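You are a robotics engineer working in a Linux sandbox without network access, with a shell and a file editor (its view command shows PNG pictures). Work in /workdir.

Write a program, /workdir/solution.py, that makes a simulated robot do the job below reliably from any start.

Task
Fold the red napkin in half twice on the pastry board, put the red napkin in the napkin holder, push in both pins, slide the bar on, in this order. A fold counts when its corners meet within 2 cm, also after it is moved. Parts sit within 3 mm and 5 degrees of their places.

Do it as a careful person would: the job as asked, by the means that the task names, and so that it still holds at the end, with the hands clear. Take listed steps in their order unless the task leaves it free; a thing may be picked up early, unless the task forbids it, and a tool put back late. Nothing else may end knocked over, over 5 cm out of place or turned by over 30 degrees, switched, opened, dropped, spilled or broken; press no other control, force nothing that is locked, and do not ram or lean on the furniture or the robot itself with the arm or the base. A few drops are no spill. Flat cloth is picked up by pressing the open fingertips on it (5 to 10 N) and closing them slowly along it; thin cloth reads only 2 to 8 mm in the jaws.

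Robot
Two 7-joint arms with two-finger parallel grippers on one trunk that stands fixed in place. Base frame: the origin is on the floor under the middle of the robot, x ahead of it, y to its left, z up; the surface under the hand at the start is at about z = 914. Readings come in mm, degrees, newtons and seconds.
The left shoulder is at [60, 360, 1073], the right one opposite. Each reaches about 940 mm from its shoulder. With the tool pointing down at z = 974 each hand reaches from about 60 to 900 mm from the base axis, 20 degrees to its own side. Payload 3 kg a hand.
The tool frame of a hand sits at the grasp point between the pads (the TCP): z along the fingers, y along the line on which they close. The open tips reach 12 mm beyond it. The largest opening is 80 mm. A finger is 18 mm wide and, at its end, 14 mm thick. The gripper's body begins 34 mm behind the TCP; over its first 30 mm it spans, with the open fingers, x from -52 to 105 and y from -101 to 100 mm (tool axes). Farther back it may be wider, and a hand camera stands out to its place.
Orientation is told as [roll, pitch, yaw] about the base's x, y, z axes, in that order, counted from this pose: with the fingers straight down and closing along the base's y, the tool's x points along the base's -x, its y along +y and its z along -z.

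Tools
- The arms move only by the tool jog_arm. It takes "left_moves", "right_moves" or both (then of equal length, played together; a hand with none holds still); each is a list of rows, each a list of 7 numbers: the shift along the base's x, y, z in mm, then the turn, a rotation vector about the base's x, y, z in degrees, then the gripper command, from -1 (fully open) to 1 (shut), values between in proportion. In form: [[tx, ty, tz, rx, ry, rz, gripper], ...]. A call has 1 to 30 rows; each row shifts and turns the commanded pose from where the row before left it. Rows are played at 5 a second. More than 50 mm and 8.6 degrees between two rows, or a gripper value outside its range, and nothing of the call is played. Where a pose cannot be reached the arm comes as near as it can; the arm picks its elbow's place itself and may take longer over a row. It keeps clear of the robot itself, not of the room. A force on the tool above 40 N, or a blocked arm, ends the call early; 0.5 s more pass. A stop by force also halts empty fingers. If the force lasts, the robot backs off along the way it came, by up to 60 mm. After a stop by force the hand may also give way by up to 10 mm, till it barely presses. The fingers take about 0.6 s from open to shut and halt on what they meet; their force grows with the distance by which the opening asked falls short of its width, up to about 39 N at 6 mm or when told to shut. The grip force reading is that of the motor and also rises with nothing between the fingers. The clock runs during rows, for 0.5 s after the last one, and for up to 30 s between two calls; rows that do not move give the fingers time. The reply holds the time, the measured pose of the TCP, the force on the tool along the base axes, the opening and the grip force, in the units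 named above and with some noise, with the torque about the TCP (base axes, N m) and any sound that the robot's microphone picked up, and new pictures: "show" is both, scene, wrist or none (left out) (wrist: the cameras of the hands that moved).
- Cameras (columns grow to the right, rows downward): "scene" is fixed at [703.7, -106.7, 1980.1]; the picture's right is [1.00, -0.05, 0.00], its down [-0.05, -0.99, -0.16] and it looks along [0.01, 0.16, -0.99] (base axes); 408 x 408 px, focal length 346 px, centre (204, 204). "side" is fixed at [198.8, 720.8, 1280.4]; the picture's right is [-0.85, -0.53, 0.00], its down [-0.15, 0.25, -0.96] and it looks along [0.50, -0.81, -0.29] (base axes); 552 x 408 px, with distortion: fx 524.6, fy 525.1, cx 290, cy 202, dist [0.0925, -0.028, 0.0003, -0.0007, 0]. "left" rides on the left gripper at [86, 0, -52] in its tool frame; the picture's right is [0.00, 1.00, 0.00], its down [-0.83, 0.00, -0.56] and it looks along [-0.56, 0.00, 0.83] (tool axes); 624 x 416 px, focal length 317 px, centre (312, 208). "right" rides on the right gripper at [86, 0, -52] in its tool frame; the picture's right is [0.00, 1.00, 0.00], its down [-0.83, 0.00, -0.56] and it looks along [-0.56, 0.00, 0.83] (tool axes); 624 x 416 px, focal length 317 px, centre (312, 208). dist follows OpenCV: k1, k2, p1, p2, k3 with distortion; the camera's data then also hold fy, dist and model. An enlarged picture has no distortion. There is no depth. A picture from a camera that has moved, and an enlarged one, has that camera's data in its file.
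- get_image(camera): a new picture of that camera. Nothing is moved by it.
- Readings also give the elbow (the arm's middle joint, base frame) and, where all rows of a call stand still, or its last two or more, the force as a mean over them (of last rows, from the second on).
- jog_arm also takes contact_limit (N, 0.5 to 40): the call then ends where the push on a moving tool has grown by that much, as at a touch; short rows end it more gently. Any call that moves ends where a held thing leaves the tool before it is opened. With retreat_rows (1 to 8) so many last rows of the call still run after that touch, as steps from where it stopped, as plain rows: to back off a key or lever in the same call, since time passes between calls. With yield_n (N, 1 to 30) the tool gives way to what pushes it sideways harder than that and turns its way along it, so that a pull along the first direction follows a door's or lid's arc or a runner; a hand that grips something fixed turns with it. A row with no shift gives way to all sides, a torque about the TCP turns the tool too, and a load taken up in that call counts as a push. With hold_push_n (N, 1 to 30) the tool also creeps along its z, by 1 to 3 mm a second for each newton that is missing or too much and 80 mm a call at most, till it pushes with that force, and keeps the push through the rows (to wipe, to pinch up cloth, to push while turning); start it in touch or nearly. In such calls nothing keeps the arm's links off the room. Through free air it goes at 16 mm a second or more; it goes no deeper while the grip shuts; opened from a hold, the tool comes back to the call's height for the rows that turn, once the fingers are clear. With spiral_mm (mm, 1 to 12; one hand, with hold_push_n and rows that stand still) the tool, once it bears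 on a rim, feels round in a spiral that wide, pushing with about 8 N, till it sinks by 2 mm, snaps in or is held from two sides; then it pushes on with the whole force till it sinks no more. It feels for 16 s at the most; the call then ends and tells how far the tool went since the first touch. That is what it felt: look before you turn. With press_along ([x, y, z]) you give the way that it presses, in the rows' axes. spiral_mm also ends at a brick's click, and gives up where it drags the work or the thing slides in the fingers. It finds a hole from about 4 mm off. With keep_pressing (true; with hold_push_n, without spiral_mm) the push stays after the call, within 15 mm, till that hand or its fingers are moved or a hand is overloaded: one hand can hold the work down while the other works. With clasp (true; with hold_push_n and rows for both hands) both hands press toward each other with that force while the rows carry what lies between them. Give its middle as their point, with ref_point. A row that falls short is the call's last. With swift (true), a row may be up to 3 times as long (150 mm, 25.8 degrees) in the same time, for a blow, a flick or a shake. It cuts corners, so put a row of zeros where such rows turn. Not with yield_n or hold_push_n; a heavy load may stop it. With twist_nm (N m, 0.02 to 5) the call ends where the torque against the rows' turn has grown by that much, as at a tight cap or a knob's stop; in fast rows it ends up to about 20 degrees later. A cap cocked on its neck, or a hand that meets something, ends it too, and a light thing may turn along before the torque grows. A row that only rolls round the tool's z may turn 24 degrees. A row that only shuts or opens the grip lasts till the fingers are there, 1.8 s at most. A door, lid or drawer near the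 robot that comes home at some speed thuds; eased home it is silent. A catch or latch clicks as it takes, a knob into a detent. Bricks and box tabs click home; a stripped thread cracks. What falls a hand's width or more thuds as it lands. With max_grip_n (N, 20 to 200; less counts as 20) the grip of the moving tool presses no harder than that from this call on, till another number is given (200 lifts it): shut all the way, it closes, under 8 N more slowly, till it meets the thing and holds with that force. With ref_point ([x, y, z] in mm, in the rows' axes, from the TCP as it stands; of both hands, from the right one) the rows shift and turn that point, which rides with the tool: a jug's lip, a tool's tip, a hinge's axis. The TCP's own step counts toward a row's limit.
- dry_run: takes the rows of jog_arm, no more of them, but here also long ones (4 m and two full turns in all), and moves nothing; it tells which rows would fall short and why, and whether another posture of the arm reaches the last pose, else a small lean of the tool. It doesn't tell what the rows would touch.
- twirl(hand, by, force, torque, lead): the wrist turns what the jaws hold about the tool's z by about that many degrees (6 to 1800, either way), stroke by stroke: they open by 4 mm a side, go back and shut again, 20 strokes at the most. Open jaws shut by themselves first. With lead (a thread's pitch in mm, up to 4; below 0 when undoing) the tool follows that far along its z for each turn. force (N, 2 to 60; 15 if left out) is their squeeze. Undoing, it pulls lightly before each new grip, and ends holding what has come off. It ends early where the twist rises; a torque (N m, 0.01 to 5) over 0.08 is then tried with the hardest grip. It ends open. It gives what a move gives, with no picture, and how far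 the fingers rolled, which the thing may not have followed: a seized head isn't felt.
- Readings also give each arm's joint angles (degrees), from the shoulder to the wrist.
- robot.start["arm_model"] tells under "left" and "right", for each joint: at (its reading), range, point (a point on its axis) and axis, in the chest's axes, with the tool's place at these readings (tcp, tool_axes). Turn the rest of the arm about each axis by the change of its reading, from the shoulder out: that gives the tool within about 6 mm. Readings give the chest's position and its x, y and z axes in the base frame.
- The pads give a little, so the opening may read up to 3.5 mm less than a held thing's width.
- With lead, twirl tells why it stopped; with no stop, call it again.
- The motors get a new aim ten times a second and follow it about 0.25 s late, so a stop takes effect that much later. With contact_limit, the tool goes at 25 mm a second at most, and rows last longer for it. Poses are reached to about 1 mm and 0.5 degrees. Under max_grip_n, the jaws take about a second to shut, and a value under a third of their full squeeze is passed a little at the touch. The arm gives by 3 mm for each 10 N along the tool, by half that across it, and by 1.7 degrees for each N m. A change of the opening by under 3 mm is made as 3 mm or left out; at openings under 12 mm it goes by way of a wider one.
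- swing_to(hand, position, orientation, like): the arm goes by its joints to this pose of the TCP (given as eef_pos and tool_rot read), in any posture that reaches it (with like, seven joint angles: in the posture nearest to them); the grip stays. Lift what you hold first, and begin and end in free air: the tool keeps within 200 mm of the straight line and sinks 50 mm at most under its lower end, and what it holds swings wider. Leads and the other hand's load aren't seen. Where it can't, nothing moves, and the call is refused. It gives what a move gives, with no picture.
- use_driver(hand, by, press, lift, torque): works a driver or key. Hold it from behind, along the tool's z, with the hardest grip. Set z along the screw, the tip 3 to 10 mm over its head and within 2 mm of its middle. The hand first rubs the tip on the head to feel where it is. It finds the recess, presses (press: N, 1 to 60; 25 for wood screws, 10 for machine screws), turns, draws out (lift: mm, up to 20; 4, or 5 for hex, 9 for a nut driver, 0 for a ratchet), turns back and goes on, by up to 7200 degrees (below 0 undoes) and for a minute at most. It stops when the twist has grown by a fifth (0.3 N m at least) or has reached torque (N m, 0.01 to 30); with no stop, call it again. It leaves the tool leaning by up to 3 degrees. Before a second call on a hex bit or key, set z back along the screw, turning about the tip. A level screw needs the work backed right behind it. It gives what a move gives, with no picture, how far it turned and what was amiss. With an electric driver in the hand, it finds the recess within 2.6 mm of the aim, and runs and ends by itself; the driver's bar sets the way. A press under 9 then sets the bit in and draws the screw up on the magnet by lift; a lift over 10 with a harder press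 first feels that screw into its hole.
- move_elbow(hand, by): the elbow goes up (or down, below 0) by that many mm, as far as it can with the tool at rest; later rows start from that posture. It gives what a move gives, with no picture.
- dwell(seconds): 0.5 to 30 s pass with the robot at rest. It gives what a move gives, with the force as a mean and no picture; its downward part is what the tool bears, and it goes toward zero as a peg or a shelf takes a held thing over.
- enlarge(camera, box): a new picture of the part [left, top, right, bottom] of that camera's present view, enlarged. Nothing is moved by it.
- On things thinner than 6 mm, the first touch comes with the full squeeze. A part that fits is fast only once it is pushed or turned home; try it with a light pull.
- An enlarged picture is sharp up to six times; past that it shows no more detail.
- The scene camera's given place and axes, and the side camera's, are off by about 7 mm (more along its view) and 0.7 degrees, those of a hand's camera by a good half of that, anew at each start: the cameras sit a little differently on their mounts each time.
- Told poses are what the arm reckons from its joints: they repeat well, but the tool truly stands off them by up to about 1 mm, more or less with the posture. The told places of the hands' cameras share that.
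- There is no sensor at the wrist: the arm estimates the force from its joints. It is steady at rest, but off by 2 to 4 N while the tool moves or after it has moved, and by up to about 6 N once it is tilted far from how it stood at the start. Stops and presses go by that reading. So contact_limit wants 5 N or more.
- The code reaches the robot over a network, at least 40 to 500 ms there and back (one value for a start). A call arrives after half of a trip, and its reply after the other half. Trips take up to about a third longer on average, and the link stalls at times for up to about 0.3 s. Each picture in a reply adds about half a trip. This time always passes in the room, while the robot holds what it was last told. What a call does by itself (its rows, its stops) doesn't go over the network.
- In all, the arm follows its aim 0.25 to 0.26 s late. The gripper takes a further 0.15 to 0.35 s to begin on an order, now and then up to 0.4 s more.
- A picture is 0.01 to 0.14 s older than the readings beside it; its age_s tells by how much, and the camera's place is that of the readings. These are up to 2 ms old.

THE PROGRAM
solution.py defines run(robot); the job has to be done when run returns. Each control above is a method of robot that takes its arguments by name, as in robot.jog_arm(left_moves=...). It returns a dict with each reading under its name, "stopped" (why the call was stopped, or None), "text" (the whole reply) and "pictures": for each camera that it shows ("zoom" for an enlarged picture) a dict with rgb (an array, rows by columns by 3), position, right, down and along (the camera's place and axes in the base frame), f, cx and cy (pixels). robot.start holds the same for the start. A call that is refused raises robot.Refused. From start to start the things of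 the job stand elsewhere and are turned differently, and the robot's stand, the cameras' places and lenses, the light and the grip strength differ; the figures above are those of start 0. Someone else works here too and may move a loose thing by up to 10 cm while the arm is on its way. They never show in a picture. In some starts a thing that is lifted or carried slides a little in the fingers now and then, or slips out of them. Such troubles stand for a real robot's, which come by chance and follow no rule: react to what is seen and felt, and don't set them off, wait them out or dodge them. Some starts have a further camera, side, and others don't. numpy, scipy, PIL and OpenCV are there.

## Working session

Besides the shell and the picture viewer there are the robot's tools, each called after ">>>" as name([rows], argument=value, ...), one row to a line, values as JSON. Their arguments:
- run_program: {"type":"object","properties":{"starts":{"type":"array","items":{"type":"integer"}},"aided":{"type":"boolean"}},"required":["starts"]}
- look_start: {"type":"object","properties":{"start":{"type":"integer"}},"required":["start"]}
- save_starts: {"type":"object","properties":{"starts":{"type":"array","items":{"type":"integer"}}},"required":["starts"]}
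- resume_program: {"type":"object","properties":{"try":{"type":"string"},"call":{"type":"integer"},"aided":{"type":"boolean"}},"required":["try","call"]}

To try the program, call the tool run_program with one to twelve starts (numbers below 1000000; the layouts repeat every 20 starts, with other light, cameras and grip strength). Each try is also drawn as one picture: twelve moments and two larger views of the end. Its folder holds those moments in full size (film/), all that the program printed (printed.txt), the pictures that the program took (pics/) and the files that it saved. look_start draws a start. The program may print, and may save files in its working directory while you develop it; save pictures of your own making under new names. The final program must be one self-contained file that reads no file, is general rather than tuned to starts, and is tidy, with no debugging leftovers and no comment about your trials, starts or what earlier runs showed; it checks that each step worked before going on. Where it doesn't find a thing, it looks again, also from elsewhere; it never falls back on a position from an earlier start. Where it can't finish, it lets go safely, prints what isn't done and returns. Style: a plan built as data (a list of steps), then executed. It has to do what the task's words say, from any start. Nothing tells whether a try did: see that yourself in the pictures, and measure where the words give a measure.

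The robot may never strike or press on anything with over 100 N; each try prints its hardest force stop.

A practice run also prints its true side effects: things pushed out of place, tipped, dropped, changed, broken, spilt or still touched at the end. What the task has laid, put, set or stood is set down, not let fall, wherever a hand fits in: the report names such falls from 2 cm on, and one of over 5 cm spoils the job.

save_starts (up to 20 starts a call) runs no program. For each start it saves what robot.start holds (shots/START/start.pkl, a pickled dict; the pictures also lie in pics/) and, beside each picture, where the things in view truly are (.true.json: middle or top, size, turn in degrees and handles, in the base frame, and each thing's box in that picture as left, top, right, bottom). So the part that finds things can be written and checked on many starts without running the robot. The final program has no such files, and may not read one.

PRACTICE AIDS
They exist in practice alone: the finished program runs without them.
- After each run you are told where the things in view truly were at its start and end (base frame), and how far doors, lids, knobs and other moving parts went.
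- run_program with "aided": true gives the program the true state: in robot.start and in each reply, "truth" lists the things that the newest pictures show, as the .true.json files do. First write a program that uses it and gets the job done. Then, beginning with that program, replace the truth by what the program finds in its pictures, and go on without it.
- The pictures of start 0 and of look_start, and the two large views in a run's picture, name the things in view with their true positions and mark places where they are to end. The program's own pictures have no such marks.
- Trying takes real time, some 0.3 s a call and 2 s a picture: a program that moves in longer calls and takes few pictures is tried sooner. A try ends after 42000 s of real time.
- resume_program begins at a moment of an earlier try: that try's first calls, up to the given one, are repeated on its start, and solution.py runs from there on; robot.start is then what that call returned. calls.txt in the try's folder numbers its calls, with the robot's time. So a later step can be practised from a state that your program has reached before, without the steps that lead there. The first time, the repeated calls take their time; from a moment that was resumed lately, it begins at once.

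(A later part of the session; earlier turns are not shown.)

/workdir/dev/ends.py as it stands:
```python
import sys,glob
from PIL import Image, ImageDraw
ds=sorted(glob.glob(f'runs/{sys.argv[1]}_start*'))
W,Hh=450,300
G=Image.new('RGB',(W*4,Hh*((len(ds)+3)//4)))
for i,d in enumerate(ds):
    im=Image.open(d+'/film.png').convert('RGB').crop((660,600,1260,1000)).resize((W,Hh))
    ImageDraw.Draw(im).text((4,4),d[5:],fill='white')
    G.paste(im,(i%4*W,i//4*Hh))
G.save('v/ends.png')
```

```bash
cd /workdir && wc -l solution.py && ls && cp solution.py solution_v15.py && python3 -c "import ast;ast.parse(open('solution.py').read())"
```

```text
1421 solution.py
build.py
dev
f2.sh
grid.py
l.sh
pics
runs
shots
solution.py
solution_075.py
solution_078.py
solution_081.py
solution_083.py
src
src_v10
src_v11
src_v12
src_v13
src_v14
src_v15
src_v2
src_v3
src_v3b
src_v4
src_v5
src_v6
src_v7
src_v8
src_v9
st
start0
t.sh
t2.sh
truth.py
v
```

>>> run_program(starts=[501,502,503,504,505,506,507,508,509,510,511,512])

```text
start 501: the program ran to its end; ended at 325 s after 191 calls; force stops 0; side effects: none; picture: runs/086_start501/film.png
truly, at the start (base frame, mm): red napkin middle [717.0, -49.0, 925.0], its own corners [[574.0, 99.0, 915.0], [568.0, -184.0, 915.0], [860.0, -200.0, 927.0], [869.0, 93.0, 927.0]], 97% lying open; pastry board top [807.0, -32.0, 926.0], turned -87.0 degrees; napkin holder top [690.0, -350.0, 922.0], turned 0.0 degrees; weight bar middle [697.0, 271.0, 923.0], turned 7.0 degrees; brass pin middle [674.0, 372.0, 946.0], turned -110.0 degrees; brass pin middle [721.0, 354.0, 946.0], turned -110.0 degrees; napkin holder middle [690.0, -350.0, 927.0], turned 0.0 degrees; bottle stopper middle [661.0, 204.0, 924.0], turned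 -174.0 degrees; pastry board middle [807.0, -32.0, 920.0], turned -87.0 degrees; pin block middle [697.0, 363.0, 924.0], turned -20.0 degrees
truly, at the end (base frame, mm): red napkin middle [692.0, -351.0, 924.0], its own corners [[763.0, -279.0, 925.0], [759.0, -280.0, 924.0], [764.0, -283.0, 923.0], [763.0, -279.0, 926.0]], 26% lying open; pastry board top [807.0, -32.0, 926.0], turned -87.0 degrees; napkin holder top [690.0, -350.0, 922.0], turned 0.0 degrees; weight bar middle [690.0, -350.0, 949.0], turned 0.0 degrees; brass pin middle [574.0, -350.0, 950.0], turned -105.0 degrees; brass pin middle [806.0, -350.0, 950.0], turned -105.0 degrees; napkin holder middle [690.0, -350.0, 927.0], turned 0.0 degrees; pin block middle [695.0, 363.0, 924.0], turned -20.0 degrees; bottle stopper middle [661.0, 204.0, 924.0], turned -174.0 degrees; cutlery drawer middle [736.0, -305.0, 786.0], slid to 0.0 (shut 0.0, open 380.0); wrap drawer middle [740.0, 477.0, 789.0], slid to 0.0 (shut 0.0, open 380.0); towel drawer middle [737.0, 122.0, 787.0], slid to 0.0 (shut 0.0, open 380.0); pastry board middle [807.0, -32.0, 920.0], turned -87.0 degrees; tea towel middle [960.0, 452.0, 917.0], its own corners [[793.0, 566.0, 915.0], [795.0, 561.0, 917.0], [802.0, 562.0, 918.0], [806.0, 562.0, 920.0]], 27% lying open
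truly, parts that move: cutlery drawer slides from 0 (shut) to 380 (open) mm: 0 at the start, 0 to 0 on the way, 0 at the end; towel drawer slides from 0 (shut) to 380 (open) mm: 0 at the start, 0 to 0 on the way, 0 at the end; wrap drawer slides from 0 (shut) to 380 (open) mm: 0 at the start, 0 to 0 on the way, 0 at the end
Done.

start 502: the program ran to its end; ended at 369 s after 201 calls; force stops 0; side effects: none; picture: runs/086_start502/film.png
truly, at the start (base frame, mm): red napkin middle [750.0, 35.0, 927.0], its own corners [[593.0, 166.0, 915.0], [612.0, -114.0, 927.0], [908.0, -101.0, 927.0], [887.0, 192.0, 926.0]], 97% lying open; pastry board top [792.0, 6.0, 926.0], turned -91.0 degrees; napkin holder top [690.0, -300.0, 922.0], turned 0.0 degrees; weight bar middle [701.0, 310.0, 923.0], turned 5.0 degrees; brass pin middle [705.0, 397.0, 946.0], turned -71.0 degrees; brass pin middle [752.0, 413.0, 946.0], turned -71.0 degrees; pin block middle [728.0, 405.0, 924.0], turned 19.0 degrees; bottle stopper middle [661.0, 253.0, 924.0], turned -174.0 degrees; napkin holder middle [690.0, -300.0, 927.0], turned 0.0 degrees; pastry board middle [792.0, 6.0, 920.0], turned -91.0 degrees; wrap drawer middle [740.0, 527.0, 789.0], slid to 0.0 (shut 0.0, open 380.0)
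truly, at the end (base frame, mm): red napkin middle [691.0, -299.0, 924.0], its own corners [[762.0, -228.0, 925.0], [759.0, -230.0, 924.0], [763.0, -231.0, 923.0], [763.0, -227.0, 926.0]], 24% lying open; pastry board top [792.0, 6.0, 926.0], turned -91.0 degrees; napkin holder top [690.0, -300.0, 922.0], turned 0.0 degrees; weight bar middle [691.0, -301.0, 949.0], turned 0.0 degrees; brass pin middle [806.0, -300.0, 950.0], turned -75.0 degrees; brass pin middle [574.0, -301.0, 950.0], turned -75.0 degrees; napkin holder middle [690.0, -300.0, 927.0], turned 0.0 degrees; bottle stopper middle [661.0, 253.0, 924.0], turned -174.0 degrees; pin block middle [729.0, 405.0, 924.0], turned 19.0 degrees; cutlery drawer middle [736.0, -255.0, 786.0], slid to 0.0 (shut 0.0, open 380.0); towel drawer middle [737.0, 172.0, 787.0], slid to 0.0 (shut 0.0, open 380.0); wrap drawer middle [740.0, 527.0, 789.0], slid to 0.0 (shut 0.0, open 380.0); pastry board middle [792.0, 6.0, 920.0], turned -91.0 degrees; tea towel middle [960.0, 501.0, 917.0], its own corners [[793.0, 615.0, 915.0], [795.0, 611.0, 917.0], [802.0, 612.0, 918.0], [807.0, 612.0, 920.0]], 27% lying open
truly, parts that move: wrap drawer slides from 0 (shut) to 380 (open) mm: 0 at the start, 0 to 0 on the way, 0 at the end; cutlery drawer slides from 0 (shut) to 380 (open) mm: 0 at the start, 0 to 0 on the way, 0 at the end; towel drawer slides from 0 (shut) to 380 (open) mm: 0 at the start, 0 to 0 on the way, 0 at the end
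Done.

start 503: the program ran to its end; ended at 334 s after 210 calls; force stops 0; side effects: none; picture: runs/086_start503/film.png
truly, at the start (base frame, mm): red napkin middle [757.0, 26.0, 928.0], its own corners [[609.0, 171.0, 927.0], [607.0, -110.0, 927.0], [902.0, -123.0, 927.0], [907.0, 171.0, 927.0]], 98% lying open; pastry board top [743.0, 17.0, 926.0], turned -89.0 degrees; napkin holder top [690.0, -300.0, 922.0], turned 0.0 degrees; weight bar middle [683.0, 328.0, 923.0], turned -3.0 degrees; brass pin middle [636.0, 402.0, 946.0], turned -103.0 degrees; brass pin middle [685.0, 391.0, 946.0], turned -103.0 degrees; napkin holder middle [690.0, -300.0, 927.0], turned 0.0 degrees; pin block middle [661.0, 397.0, 924.0], turned -13.0 degrees; bottle stopper middle [661.0, 253.0, 924.0], turned -174.0 degrees; pastry board middle [743.0, 17.0, 920.0], turned -89.0 degrees; cutlery drawer middle [736.0, -255.0, 786.0], slid to 0.0 (shut 0.0, open 380.0)
truly, at the end (base frame, mm): red napkin middle [693.0, -302.0, 924.0], its own corners [[764.0, -231.0, 925.0], [761.0, -231.0, 924.0], [767.0, -236.0, 923.0], [764.0, -230.0, 926.0]], 26% lying open; pastry board top [743.0, 17.0, 926.0], turned -89.0 degrees; napkin holder top [690.0, -300.0, 922.0], turned 0.0 degrees; weight bar middle [690.0, -301.0, 949.0], turned 0.0 degrees; brass pin middle [574.0, -300.0, 950.0], turned -99.0 degrees; brass pin middle [806.0, -300.0, 950.0], turned -105.0 degrees; pin block middle [663.0, 396.0, 924.0], turned -13.0 degrees; napkin holder middle [690.0, -300.0, 927.0], turned 0.0 degrees; bottle stopper middle [661.0, 253.0, 924.0], turned -174.0 degrees; cutlery drawer middle [736.0, -255.0, 786.0], slid to 0.0 (shut 0.0, open 380.0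); towel drawer middle [737.0, 172.0, 787.0], slid to 0.0 (shut 0.0, open 380.0); pastry board middle [743.0, 17.0, 920.0], turned -89.0 degrees; wrap drawer middle [740.0, 527.0, 789.0], slid to 0.0 (shut 0.0, open 380.0); tea towel middle [960.0, 501.0, 917.0], its own corners [[793.0, 615.0, 915.0], [795.0, 611.0, 917.0], [802.0, 612.0, 918.0], [807.0, 612.0, 920.0]], 27% lying open
truly, parts that move: cutlery drawer slides from 0 (shut) to 380 (open) mm: 0 at the start, 0 to 0 on the way, 0 at the end; towel drawer slides from 0 (shut) to 380 (open) mm: 0 at the start, 0 to 0 on the way, 0 at the end; wrap drawer slides from 0 (shut) to 380 (open) mm: 0 at the start, 0 to 0 on the way, 0 at the end
put in the near pin: stopped in row 4 (left hand): the held thing left the tool; the commanded pose is now the measured one
Done.

start 504: the program ran to its end; ended at 410 s after 266 calls; force stops 0; side effects: none; picture: runs/086_start504/film.png
truly, at the start (base frame, mm): red napkin middle [714.0, 8.0, 928.0], its own corners [[561.0, 148.0, 927.0], [568.0, -133.0, 927.0], [864.0, -136.0, 926.0], [859.0, 158.0, 927.0]], 98% lying open; pastry board top [716.0, 43.0, 926.0], turned -91.0 degrees; napkin holder top [690.0, -300.0, 922.0], turned 0.0 degrees; weight bar middle [689.0, 304.0, 923.0], turned 2.0 degrees; brass pin middle [613.0, 409.0, 946.0], turned -127.0 degrees; brass pin middle [654.0, 379.0, 946.0], turned -127.0 degrees; bottle stopper middle [661.0, 253.0, 924.0], turned -174.0 degrees; pin block middle [634.0, 394.0, 924.0], turned -37.0 degrees; pastry board middle [716.0, 43.0, 920.0], turned -91.0 degrees; napkin holder middle [690.0, -300.0, 927.0], turned 0.0 degrees; towel drawer middle [737.0, 172.0, 787.0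], slid to 0.0 (shut 0.0, open 380.0)
truly, at the end (base frame, mm): red napkin middle [690.0, -304.0, 924.0], its own corners [[761.0, -232.0, 925.0], [758.0, -234.0, 924.0], [762.0, -237.0, 923.0], [761.0, -232.0, 926.0]], 27% lying open; pastry board top [716.0, 41.0, 926.0], turned -91.0 degrees; napkin holder top [690.0, -300.0, 922.0], turned 0.0 degrees; weight bar middle [688.0, -301.0, 949.0], turned 0.0 degrees; brass pin middle [573.0, -300.0, 950.0], turned -135.0 degrees; brass pin middle [805.0, -300.0, 950.0], turned 68.0 degrees; pin block middle [631.0, 394.0, 924.0], turned -36.0 degrees; napkin holder middle [690.0, -300.0, 927.0], turned 0.0 degrees; bottle stopper middle [661.0, 253.0, 924.0], turned -174.0 degrees; cutlery drawer middle [736.0, -255.0, 786.0], slid to 0.0 (shut 0.0, open 380.0); pastry board middle [716.0, 41.0, 920.0], turned -91.0 degrees; tea towel middle [960.0, 501.0, 917.0], its own corners [[793.0, 615.0, 915.0], [795.0, 611.0, 917.0], [802.0, 612.0, 918.0], [807.0, 612.0, 920.0]], 27% lying open
truly, parts that move: towel drawer slides from 0 (shut) to 380 (open) mm: 0 at the start, 0 to 0 on the way, 0 at the end; cutlery drawer slides from 0 (shut) to 380 (open) mm: 0 at the start, 0 to 0 on the way, 0 at the end; wrap drawer slides from 0 (shut) to 380 (open) mm: 0 at the start, 0 to 0 on the way, 0 at the end
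put in the far pin: stopped in row 12 (left hand): the held thing left the tool; the commanded pose is now the measured one
put in the far pin: stopped in row 4 (right hand): the held thing left the tool; the commanded pose is now the measured one
Done.

start 505: the program ran to its end; ended at 456 s after 300 calls; force stops 0; side effects: none; picture: runs/086_start505/film.png
truly, at the start (base frame, mm): red napkin middle [722.0, 29.0, 928.0], its own corners [[573.0, 172.0, 927.0], [573.0, -108.0, 927.0], [869.0, -119.0, 927.0], [871.0, 175.0, 927.0]], 96% lying open; pastry board top [730.0, 24.0, 926.0], turned -93.0 degrees; napkin holder top [690.0, -300.0, 922.0], turned 0.0 degrees; weight bar middle [722.0, 313.0, 923.0], turned 5.0 degrees; brass pin middle [602.0, 401.0, 946.0], turned -60.0 degrees; brass pin middle [646.0, 426.0, 946.0], turned -60.0 degrees; bottle stopper middle [661.0, 253.0, 924.0], turned -174.0 degrees; pin block middle [624.0, 414.0, 924.0], turned 30.0 degrees; napkin holder middle [690.0, -300.0, 927.0], turned 0.0 degrees; pastry board middle [730.0, 24.0, 920.0], turned -93.0 degrees; towel drawer middle [737.0, 172.0, 787.0], slid to 0.0 (shut 0.0, open 380.0)
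truly, at the end (base frame, mm): red napkin middle [691.0, -304.0, 924.0], its own corners [[762.0, -233.0, 925.0], [759.0, -234.0, 924.0], [763.0, -236.0, 923.0], [762.0, -232.0, 926.0]], 26% lying open; pastry board top [730.0, 24.0, 926.0], turned -93.0 degrees; napkin holder top [688.0, -300.0, 922.0], turned 0.0 degrees; weight bar middle [687.0, -301.0, 949.0], turned 0.0 degrees; brass pin middle [804.0, -301.0, 950.0], turned -65.0 degrees; brass pin middle [572.0, -300.0, 950.0], turned -73.0 degrees; pin block middle [621.0, 413.0, 924.0], turned 31.0 degrees; napkin holder middle [688.0, -300.0, 927.0], turned 0.0 degrees; bottle stopper middle [661.0, 253.0, 924.0], turned -174.0 degrees; pastry board middle [730.0, 24.0, 920.0], turned -93.0 degrees; tea towel middle [960.0, 501.0, 917.0], its own corners [[793.0, 615.0, 915.0], [795.0, 611.0, 917.0], [802.0, 612.0, 918.0], [807.0, 612.0, 920.0]], 27% lying open
truly, parts that move: towel drawer slides from 0 (shut) to 380 (open) mm: 0 at the start, 0 to 0 on the way, 0 at the end; cutlery drawer slides from 0 (shut) to 380 (open) mm: 0 at the start, 0 to 0 on the way, 0 at the end; wrap drawer slides from 0 (shut) to 380 (open) mm: 0 at the start, 0 to 0 on the way, 0 at the end
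put in the far pin: stopped in row 4 (left hand): the held thing left the tool; the commanded pose is now the measured one
slide the bar on: stopped in row 3 (left hand): the held thing left the tool; the commanded pose is now the measured one
slide the bar on: stopped in row 6 (left hand): the held thing left the tool; the commanded pose is now the measured one
Done.

start 506: the program ran to its end; ended at 463 s after 269 calls; force stops 0; side effects: none; picture: runs/086_start506/film.png
truly, at the start (base frame, mm): red napkin middle [724.0, -9.0, 926.0], its own corners [[575.0, 132.0, 915.0], [579.0, -149.0, 915.0], [873.0, -154.0, 927.0], [870.0, 140.0, 927.0]], 97% lying open; pastry board top [807.0, -38.0, 926.0], turned -90.0 degrees; napkin holder top [690.0, -350.0, 922.0], turned 0.0 degrees; weight bar middle [669.0, 257.0, 923.0], turned 4.0 degrees; brass pin middle [705.0, 327.0, 946.0], turned -57.0 degrees; brass pin middle [747.0, 354.0, 946.0], turned -57.0 degrees; bottle stopper middle [661.0, 203.0, 924.0], turned -174.0 degrees; napkin holder middle [690.0, -350.0, 927.0], turned 0.0 degrees; pin block middle [726.0, 341.0, 924.0], turned 33.0 degrees; pastry board middle [807.0, -38.0, 920.0], turned -90.0 degrees
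truly, at the end (base frame, mm): red napkin middle [693.0, -351.0, 924.0], its own corners [[765.0, -279.0, 925.0], [762.0, -281.0, 924.0], [767.0, -284.0, 923.0], [765.0, -278.0, 926.0]], 25% lying open; pastry board top [807.0, -38.0, 926.0], turned -90.0 degrees; napkin holder top [690.0, -350.0, 922.0], turned 0.0 degrees; weight bar middle [690.0, -350.0, 949.0], turned 0.0 degrees; brass pin middle [805.0, -350.0, 950.0], turned -45.0 degrees; brass pin middle [573.0, -350.0, 950.0], turned -48.0 degrees; napkin holder middle [690.0, -350.0, 927.0], turned 0.0 degrees; pin block middle [724.0, 340.0, 924.0], turned 34.0 degrees; bottle stopper middle [661.0, 203.0, 924.0], turned -174.0 degrees; cutlery drawer middle [736.0, -305.0, 786.0], slid to 0.0 (shut 0.0, open 380.0); wrap drawer middle [740.0, 477.0, 789.0], slid to 0.0 (shut 0.0, open 380.0); towel drawer middle [737.0, 122.0, 787.0], slid to 0.0 (shut 0.0, open 380.0); pastry board middle [807.0, -38.0, 920.0], turned -90.0 degrees; tea towel middle [960.0, 451.0, 917.0], its own corners [[793.0, 565.0, 915.0], [795.0, 561.0, 917.0], [802.0, 562.0, 918.0], [807.0, 562.0, 920.0]], 27% lying open
truly, parts that move: cutlery drawer slides from 0 (shut) to 380 (open) mm: 0 at the start, 0 to 0 on the way, 0 at the end; towel drawer slides from 0 (shut) to 380 (open) mm: 0 at the start, 0 to 0 on the way, 0 at the end; wrap drawer slides from 0 (shut) to 380 (open) mm: 0 at the start, 0 to 0 on the way, 0 at the end
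put in the far pin: the pin is not where it should be
slide the bar on: stopped in row 2 (left hand): the held thing left the tool; the commanded pose is now the measured one
slide the bar on: stopped in row 5 (right hand): the held thing left the tool; the commanded pose is now the measured one
Done.

start 507: the program ran to its end; ended at 473 s after 271 calls; force stops 0; side effects: none; picture: runs/086_start507/film.png
truly, at the start (base frame, mm): red napkin middle [752.0, -31.0, 927.0], its own corners [[602.0, 110.0, 920.0], [606.0, -171.0, 927.0], [902.0, -176.0, 927.0], [898.0, 118.0, 927.0]], 98% lying open; pastry board top [784.0, -22.0, 926.0], turned -93.0 degrees; napkin holder top [690.0, -350.0, 922.0], turned 0.0 degrees; weight bar middle [572.0, 313.0, 923.0], turned 88.0 degrees; brass pin middle [673.0, 274.0, 946.0], turned -74.0 degrees; brass pin middle [721.0, 288.0, 946.0], turned -74.0 degrees; napkin holder middle [690.0, -350.0, 927.0], turned 0.0 degrees; bottle stopper middle [661.0, 203.0, 924.0], turned -174.0 degrees; pastry board middle [784.0, -22.0, 920.0], turned -93.0 degrees; cutlery drawer middle [736.0, -305.0, 786.0], slid to 0.0 (shut 0.0, open 380.0); pin block middle [697.0, 281.0, 924.0], turned 16.0 degrees
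truly, at the end (base frame, mm): red napkin middle [693.0, -351.0, 924.0], its own corners [[766.0, -281.0, 925.0], [762.0, -283.0, 924.0], [766.0, -285.0, 923.0], [766.0, -280.0, 926.0]], 25% lying open; pastry board top [784.0, -22.0, 926.0], turned -93.0 degrees; napkin holder top [690.0, -350.0, 922.0], turned 0.0 degrees; weight bar middle [689.0, -350.0, 949.0], turned -180.0 degrees; brass pin middle [806.0, -350.0, 950.0], turned -75.0 degrees; brass pin middle [574.0, -350.0, 950.0], turned -75.0 degrees; napkin holder middle [690.0, -350.0, 927.0], turned 0.0 degrees; pin block middle [695.0, 281.0, 924.0], turned 16.0 degrees; bottle stopper middle [661.0, 203.0, 924.0], turned -174.0 degrees; wrap drawer middle [740.0, 477.0, 789.0], slid to 0.0 (shut 0.0, open 380.0); towel drawer middle [737.0, 122.0, 787.0], slid to 0.0 (shut 0.0, open 380.0); pastry board middle [784.0, -22.0, 920.0], turned -93.0 degrees; tea towel middle [960.0, 451.0, 917.0], its own corners [[793.0, 565.0, 915.0], [795.0, 561.0, 917.0], [802.0, 562.0, 918.0], [807.0, 562.0, 920.0]], 27% lying open
truly, parts that move: cutlery drawer slides from 0 (shut) to 380 (open) mm: 0 at the start, 0 to 0 on the way, 0 at the end; towel drawer slides from 0 (shut) to 380 (open) mm: 0 at the start, 0 to 0 on the way, 0 at the end; wrap drawer slides from 0 (shut) to 380 (open) mm: 0 at the start, 0 to 0 on the way, 0 at the end
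slide the bar on: the part is not in the left hand
slide the bar on: stopped in row 4 (left hand): the held thing left the tool; the commanded pose is now the measured one
slide the bar on: stopped in row 2 (right hand): the held thing left the tool; the commanded pose is now the measured one
Done.

start 508: the program ran to its end; ended at 439 s after 287 calls; force stops 0; side effects: none; picture: runs/086_start508/film.png
truly, at the start (base frame, mm): red napkin middle [757.0, 6.0, 927.0], its own corners [[610.0, 152.0, 927.0], [606.0, -129.0, 924.0], [901.0, -144.0, 927.0], [908.0, 149.0, 927.0]], 98% lying open; pastry board top [794.0, 11.0, 926.0], turned -88.0 degrees; napkin holder top [690.0, -300.0, 922.0], turned 0.0 degrees; weight bar middle [708.0, 317.0, 923.0], turned 4.0 degrees; brass pin middle [576.0, 423.0, 946.0], turned -117.0 degrees; brass pin middle [621.0, 401.0, 946.0], turned -117.0 degrees; napkin holder middle [690.0, -300.0, 927.0], turned 0.0 degrees; bottle stopper middle [661.0, 253.0, 924.0], turned -174.0 degrees; pin block middle [598.0, 412.0, 924.0], turned -27.0 degrees; pastry board middle [794.0, 11.0, 920.0], turned -88.0 degrees; cutlery drawer middle [736.0, -255.0, 786.0], slid to 0.0 (shut 0.0, open 380.0)
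truly, at the end (base frame, mm): red napkin middle [692.0, -299.0, 924.0], its own corners [[763.0, -227.0, 925.0], [759.0, -229.0, 923.0], [764.0, -231.0, 923.0], [762.0, -226.0, 926.0]], 24% lying open; pastry board top [794.0, 10.0, 926.0], turned -88.0 degrees; napkin holder top [690.0, -300.0, 922.0], turned 0.0 degrees; weight bar middle [690.0, -300.0, 949.0], turned 0.0 degrees; brass pin middle [574.0, -300.0, 950.0], turned -15.0 degrees; brass pin middle [806.0, -301.0, 950.0], turned -109.0 degrees; pin block middle [601.0, 412.0, 924.0], turned -26.0 degrees; napkin holder middle [690.0, -300.0, 927.0], turned 0.0 degrees; bottle stopper middle [661.0, 253.0, 924.0], turned -174.0 degrees; cutlery drawer middle [736.0, -255.0, 786.0], slid to 0.0 (shut 0.0, open 380.0); towel drawer middle [737.0, 172.0, 787.0], slid to 0.0 (shut 0.0, open 380.0); wrap drawer middle [740.0, 527.0, 789.0], slid to 0.0 (shut 0.0, open 380.0); pastry board middle [794.0, 10.0, 920.0], turned -88.0 degrees; tea towel middle [960.0, 501.0, 917.0], its own corners [[793.0, 615.0, 915.0], [795.0, 611.0, 917.0], [802.0, 612.0, 918.0], [807.0, 612.0, 920.0]], 27% lying open
truly, parts that move: cutlery drawer slides from 0 (shut) to 380 (open) mm: 0 at the start, 0 to 0 on the way, 0 at the end; towel drawer slides from 0 (shut) to 380 (open) mm: 0 at the start, 0 to 0 on the way, 0 at the end; wrap drawer slides from 0 (shut) to 380 (open) mm: 0 at the start, 0 to 0 on the way, 0 at the end
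put in the near pin: stopped in row 8 (right hand): the held thing left the tool; the commanded pose is now the measured one
put in the near pin: stopped in row 7 (right hand): the held thing left the tool; the commanded pose is now the measured one
Done.

start 509: the program ran to its end; ended at 719 s after 432 calls; force stops 0; side effects: none; picture: runs/086_start509/film.png
truly, at the start (base frame, mm): red napkin middle [746.0, 9.0, 928.0], its own corners [[603.0, 159.0, 927.0], [591.0, -122.0, 927.0], [887.0, -144.0, 927.0], [901.0, 149.0, 926.0]], 98% lying open; pastry board top [714.0, 13.0, 926.0], turned -91.0 degrees; napkin holder top [690.0, -300.0, 922.0], turned 0.0 degrees; weight bar middle [822.0, 307.0, 923.0], turned 4.0 degrees; brass pin middle [677.0, 406.0, 946.0], turned -117.0 degrees; brass pin middle [722.0, 383.0, 946.0], turned -117.0 degrees; napkin holder middle [690.0, -300.0, 927.0], turned 0.0 degrees; pastry board middle [714.0, 13.0, 920.0], turned -91.0 degrees; cutlery drawer middle [736.0, -255.0, 786.0], slid to 0.0 (shut 0.0, open 380.0)
truly, at the end (base frame, mm): red napkin middle [694.0, -304.0, 924.0], its own corners [[766.0, -233.0, 925.0], [763.0, -233.0, 924.0], [768.0, -237.0, 923.0], [766.0, -231.0, 926.0]], 27% lying open; pastry board top [714.0, 13.0, 926.0], turned -91.0 degrees; napkin holder top [691.0, -299.0, 922.0], turned 0.0 degrees; weight bar middle [692.0, -297.0, 949.0], turned 0.0 degrees; brass pin middle [575.0, -298.0, 950.0], turned 165.0 degrees; brass pin middle [807.0, -298.0, 950.0], turned -116.0 degrees; napkin holder middle [691.0, -299.0, 927.0], turned 0.0 degrees; bottle stopper middle [661.0, 253.0, 924.0], turned -174.0 degrees; pin block middle [699.0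, 394.0, 924.0], turned -27.0 degrees; cutlery drawer middle [736.0, -255.0, 786.0], slid to 0.0 (shut 0.0, open 380.0); towel drawer middle [737.0, 172.0, 787.0], slid to 0.0 (shut 0.0, open 380.0); pastry board middle [714.0, 13.0, 920.0], turned -91.0 degrees; wrap drawer middle [740.0, 527.0, 789.0], slid to 0.0 (shut 0.0, open 380.0); tea towel middle [960.0, 501.0, 917.0], its own corners [[793.0, 615.0, 915.0], [795.0, 611.0, 917.0], [802.0, 612.0, 918.0], [807.0, 612.0, 920.0]], 27% lying open
truly, parts that move: cutlery drawer slides from 0 (shut) to 380 (open) mm: 0 at the start, 0 to 0 on the way, 0 at the end; towel drawer slides from 0 (shut) to 380 (open) mm: 0 at the start, 0 to 0 on the way, 0 at the end; wrap drawer slides from 0 (shut) to 380 (open) mm: 0 at the start, 0 to 0 on the way, 0 at the end
put in the near pin: stopped in row 1 (right hand): the held thing left the tool; the commanded pose is now the measured one
put in the near pin: stopped in row 1 (right hand): the held thing left the tool; the commanded pose is now the measured one
put in the near pin: stopped in row 9 (right hand): the held thing left the tool; the commanded pose is now the measured one
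put in the near pin: stopped in row 3 (right hand): the held thing left the tool; the commanded pose is now the measured one
put in the near pin: stopped in row 3 (right hand): the held thing left the tool; the commanded pose is now the measured one
slide the bar on: stopped in row 2 (right hand): the held thing left the tool; the commanded pose is now the measured one
Done.

start 510: the program ran to its end; ended at 381 s after 209 calls; force stops 0; side effects: none; picture: runs/086_start510/film.png
truly, at the start (base frame, mm): red napkin middle [727.0, 42.0, 928.0], its own corners [[573.0, 180.0, 927.0], [582.0, -100.0, 927.0], [879.0, -101.0, 927.0], [871.0, 193.0, 927.0]], 98% lying open; pastry board top [730.0, 16.0, 926.0], turned -88.0 degrees; napkin holder top [690.0, -300.0, 922.0], turned 0.0 degrees; weight bar middle [750.0, 328.0, 923.0], turned 0.0 degrees; brass pin middle [622.0, 393.0, 946.0], turned -83.0 degrees; brass pin middle [672.0, 399.0, 946.0], turned -83.0 degrees; bottle stopper middle [661.0, 253.0, 924.0], turned -174.0 degrees; pin block middle [647.0, 396.0, 924.0], turned 7.0 degrees; pastry board middle [730.0, 16.0, 920.0], turned -88.0 degrees; napkin holder middle [690.0, -300.0, 927.0], turned 0.0 degrees; towel drawer middle [737.0, 172.0, 787.0], slid to 0.0 (shut 0.0, open 380.0)
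truly, at the end (base frame, mm): red napkin middle [692.0, -303.0, 924.0], its own corners [[764.0, -232.0, 925.0], [761.0, -233.0, 924.0], [765.0, -235.0, 923.0], [764.0, -231.0, 926.0]], 26% lying open; pastry board top [730.0, 16.0, 926.0], turned -88.0 degrees; napkin holder top [690.0, -300.0, 922.0], turned 0.0 degrees; weight bar middle [691.0, -299.0, 949.0], turned 0.0 degrees; brass pin middle [806.0, -300.0, 950.0], turned -76.0 degrees; brass pin middle [574.0, -299.0, 950.0], turned -75.0 degrees; pin block middle [649.0, 396.0, 924.0], turned 7.0 degrees; napkin holder middle [690.0, -300.0, 927.0], turned 0.0 degrees; bottle stopper middle [661.0, 253.0, 924.0], turned -174.0 degrees; cutlery drawer middle [736.0, -255.0, 786.0], slid to 0.0 (shut 0.0, open 380.0); towel drawer middle [737.0, 172.0, 787.0], slid to 0.0 (shut 0.0, open 380.0); pastry board middle [730.0, 16.0, 920.0], turned -88.0 degrees; wrap drawer middle [740.0, 527.0, 789.0], slid to 0.0 (shut 0.0, open 380.0); tea towel middle [960.0, 501.0, 917.0], its own corners [[793.0, 615.0, 915.0], [795.0, 611.0, 917.0], [802.0, 612.0, 918.0], [807.0, 612.0, 920.0]], 27% lying open
truly, parts that move: towel drawer slides from 0 (shut) to 380 (open) mm: 0 at the start, 0 to 0 on the way, 0 at the end; cutlery drawer slides from 0 (shut) to 380 (open) mm: 0 at the start, 0 to 0 on the way, 0 at the end; wrap drawer slides from 0 (shut) to 380 (open) mm: 0 at the start, 0 to 0 on the way, 0 at the end
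Done.

start 511: the program ran to its end; ended at 315 s after 192 calls; force stops 0; side effects: none; picture: runs/086_start511/film.png
truly, at the start (base frame, mm): red napkin middle [728.0, 9.0, 928.0], its own corners [[563.0, 133.0, 927.0], [597.0, -145.0, 927.0], [892.0, -119.0, 927.0], [858.0, 172.0, 927.0]], 98% lying open; pastry board top [736.0, 26.0, 926.0], turned -88.0 degrees; napkin holder top [690.0, -300.0, 922.0], turned 0.0 degrees; weight bar middle [727.0, 319.0, 923.0], turned 6.0 degrees; brass pin middle [599.0, 405.0, 946.0], turned -109.0 degrees; brass pin middle [646.0, 389.0, 946.0], turned -109.0 degrees; bottle stopper middle [661.0, 254.0, 924.0], turned -174.0 degrees; pin block middle [623.0, 397.0, 924.0], turned -19.0 degrees; napkin holder middle [690.0, -300.0, 927.0], turned 0.0 degrees; pastry board middle [736.0, 26.0, 920.0], turned -88.0 degrees
truly, at the end (base frame, mm): red napkin middle [692.0, -303.0, 924.0], its own corners [[763.0, -231.0, 925.0], [760.0, -231.0, 924.0], [765.0, -235.0, 923.0], [763.0, -230.0, 926.0]], 26% lying open; pastry board top [735.0, 21.0, 926.0], turned -88.0 degrees; napkin holder top [689.0, -300.0, 922.0], turned 0.0 degrees; weight bar middle [688.0, -300.0, 949.0], turned 0.0 degrees; brass pin middle [573.0, -299.0, 950.0], turned -105.0 degrees; brass pin middle [805.0, -299.0, 950.0], turned -105.0 degrees; pin block middle [620.0, 397.0, 924.0], turned -20.0 degrees; napkin holder middle [689.0, -300.0, 927.0], turned 0.0 degrees; bottle stopper middle [661.0, 254.0, 924.0], turned -174.0 degrees; cutlery drawer middle [736.0, -255.0, 786.0], slid to 0.0 (shut 0.0, open 380.0); towel drawer middle [737.0, 172.0, 787.0], slid to 0.0 (shut 0.0, open 380.0); pastry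 board middle [735.0, 21.0, 920.0], turned -88.0 degrees; wrap drawer middle [740.0, 527.0, 789.0], slid to 0.0 (shut 0.0, open 380.0); tea towel middle [960.0, 502.0, 917.0], its own corners [[793.0, 616.0, 915.0], [795.0, 611.0, 917.0], [802.0, 612.0, 918.0], [806.0, 612.0, 920.0]], 27% lying open
truly, parts that move: cutlery drawer slides from 0 (shut) to 380 (open) mm: 0 at the start, 0 to 0 on the way, 0 at the end; towel drawer slides from 0 (shut) to 380 (open) mm: 0 at the start, 0 to 0 on the way, 0 at the end; wrap drawer slides from 0 (shut) to 380 (open) mm: 0 at the start, 0 to 0 on the way, 0 at the end
Done.

start 512: the program ran to its end; ended at 323 s after 191 calls; force stops 0; side effects: none; picture: runs/086_start512/film.png
truly, at the start (base frame, mm): red napkin middle [731.0, 40.0, 927.0], its own corners [[583.0, 181.0, 915.0], [587.0, -100.0, 915.0], [880.0, -105.0, 927.0], [877.0, 189.0, 927.0]], 97% lying open; pastry board top [786.0, 19.0, 926.0], turned -88.0 degrees; napkin holder top [690.0, -300.0, 922.0], turned 0.0 degrees; weight bar middle [778.0, 369.0, 923.0], turned -91.0 degrees; brass pin middle [672.0, 322.0, 946.0], turned -58.0 degrees; brass pin middle [714.0, 348.0, 946.0], turned -58.0 degrees; bottle stopper middle [661.0, 253.0, 924.0], turned -174.0 degrees; pin block middle [693.0, 335.0, 924.0], turned 32.0 degrees; napkin holder middle [690.0, -300.0, 927.0], turned 0.0 degrees; pastry board middle [786.0, 19.0, 920.0], turned -88.0 degrees
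truly, at the end (base frame, mm): red napkin middle [692.0, -302.0, 924.0], its own corners [[763.0, -231.0, 925.0], [760.0, -232.0, 924.0], [764.0, -235.0, 923.0], [764.0, -230.0, 926.0]], 26% lying open; pastry board top [786.0, 19.0, 926.0], turned -88.0 degrees; napkin holder top [690.0, -300.0, 922.0], turned 0.0 degrees; weight bar middle [690.0, -300.0, 949.0], turned 0.0 degrees; brass pin middle [806.0, -300.0, 950.0], turned -53.0 degrees; brass pin middle [574.0, -300.0, 950.0], turned -54.0 degrees; pin block middle [692.0, 335.0, 924.0], turned 32.0 degrees; napkin holder middle [690.0, -300.0, 927.0], turned 0.0 degrees; bottle stopper middle [661.0, 253.0, 924.0], turned -174.0 degrees; cutlery drawer middle [736.0, -255.0, 786.0], slid to 0.0 (shut 0.0, open 380.0); towel drawer middle [737.0, 172.0, 787.0], slid to 0.0 (shut 0.0, open 380.0); pastry board middle [786.0, 19.0, 920.0], turned -88.0 degrees; tea towel middle [960.0, 501.0, 917.0], its own corners [[793.0, 615.0, 915.0], [795.0, 611.0, 917.0], [802.0, 612.0, 918.0], [807.0, 612.0, 920.0]], 27% lying open
truly, parts that move: cutlery drawer slides from 0 (shut) to 380 (open) mm: 0 at the start, 0 to 0 on the way, 0 at the end; towel drawer slides from 0 (shut) to 380 (open) mm: 0 at the start, 0 to 0 on the way, 0 at the end; wrap drawer slides from 0 (shut) to 380 (open) mm: 0 at the start, 0 to 0 on the way, 0 at the end
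Done.
```

```bash
cd /workdir && python3 dev/ends.py 086 && ls runs/086_start509 && cat runs/086_start509/printed.txt
```

```text
calls.txt
film
film.png
pics
printed.txt
solution.py
put in the near pin: stopped in row 1 (right hand): the held thing left the tool; the commanded pose is now the measured one
put in the near pin: stopped in row 1 (right hand): the held thing left the tool; the commanded pose is now the measured one
put in the near pin: stopped in row 9 (right hand): the held thing left the tool; the commanded pose is now the measured one
put in the near pin: stopped in row 3 (right hand): the held thing left the tool; the commanded pose is now the measured one
put in the near pin: stopped in row 3 (right hand): the held thing left the tool; the commanded pose is now the measured one
slide the bar on: stopped in row 2 (right hand): the held thing left the tool; the commanded pose is now the measured one
Done.
```

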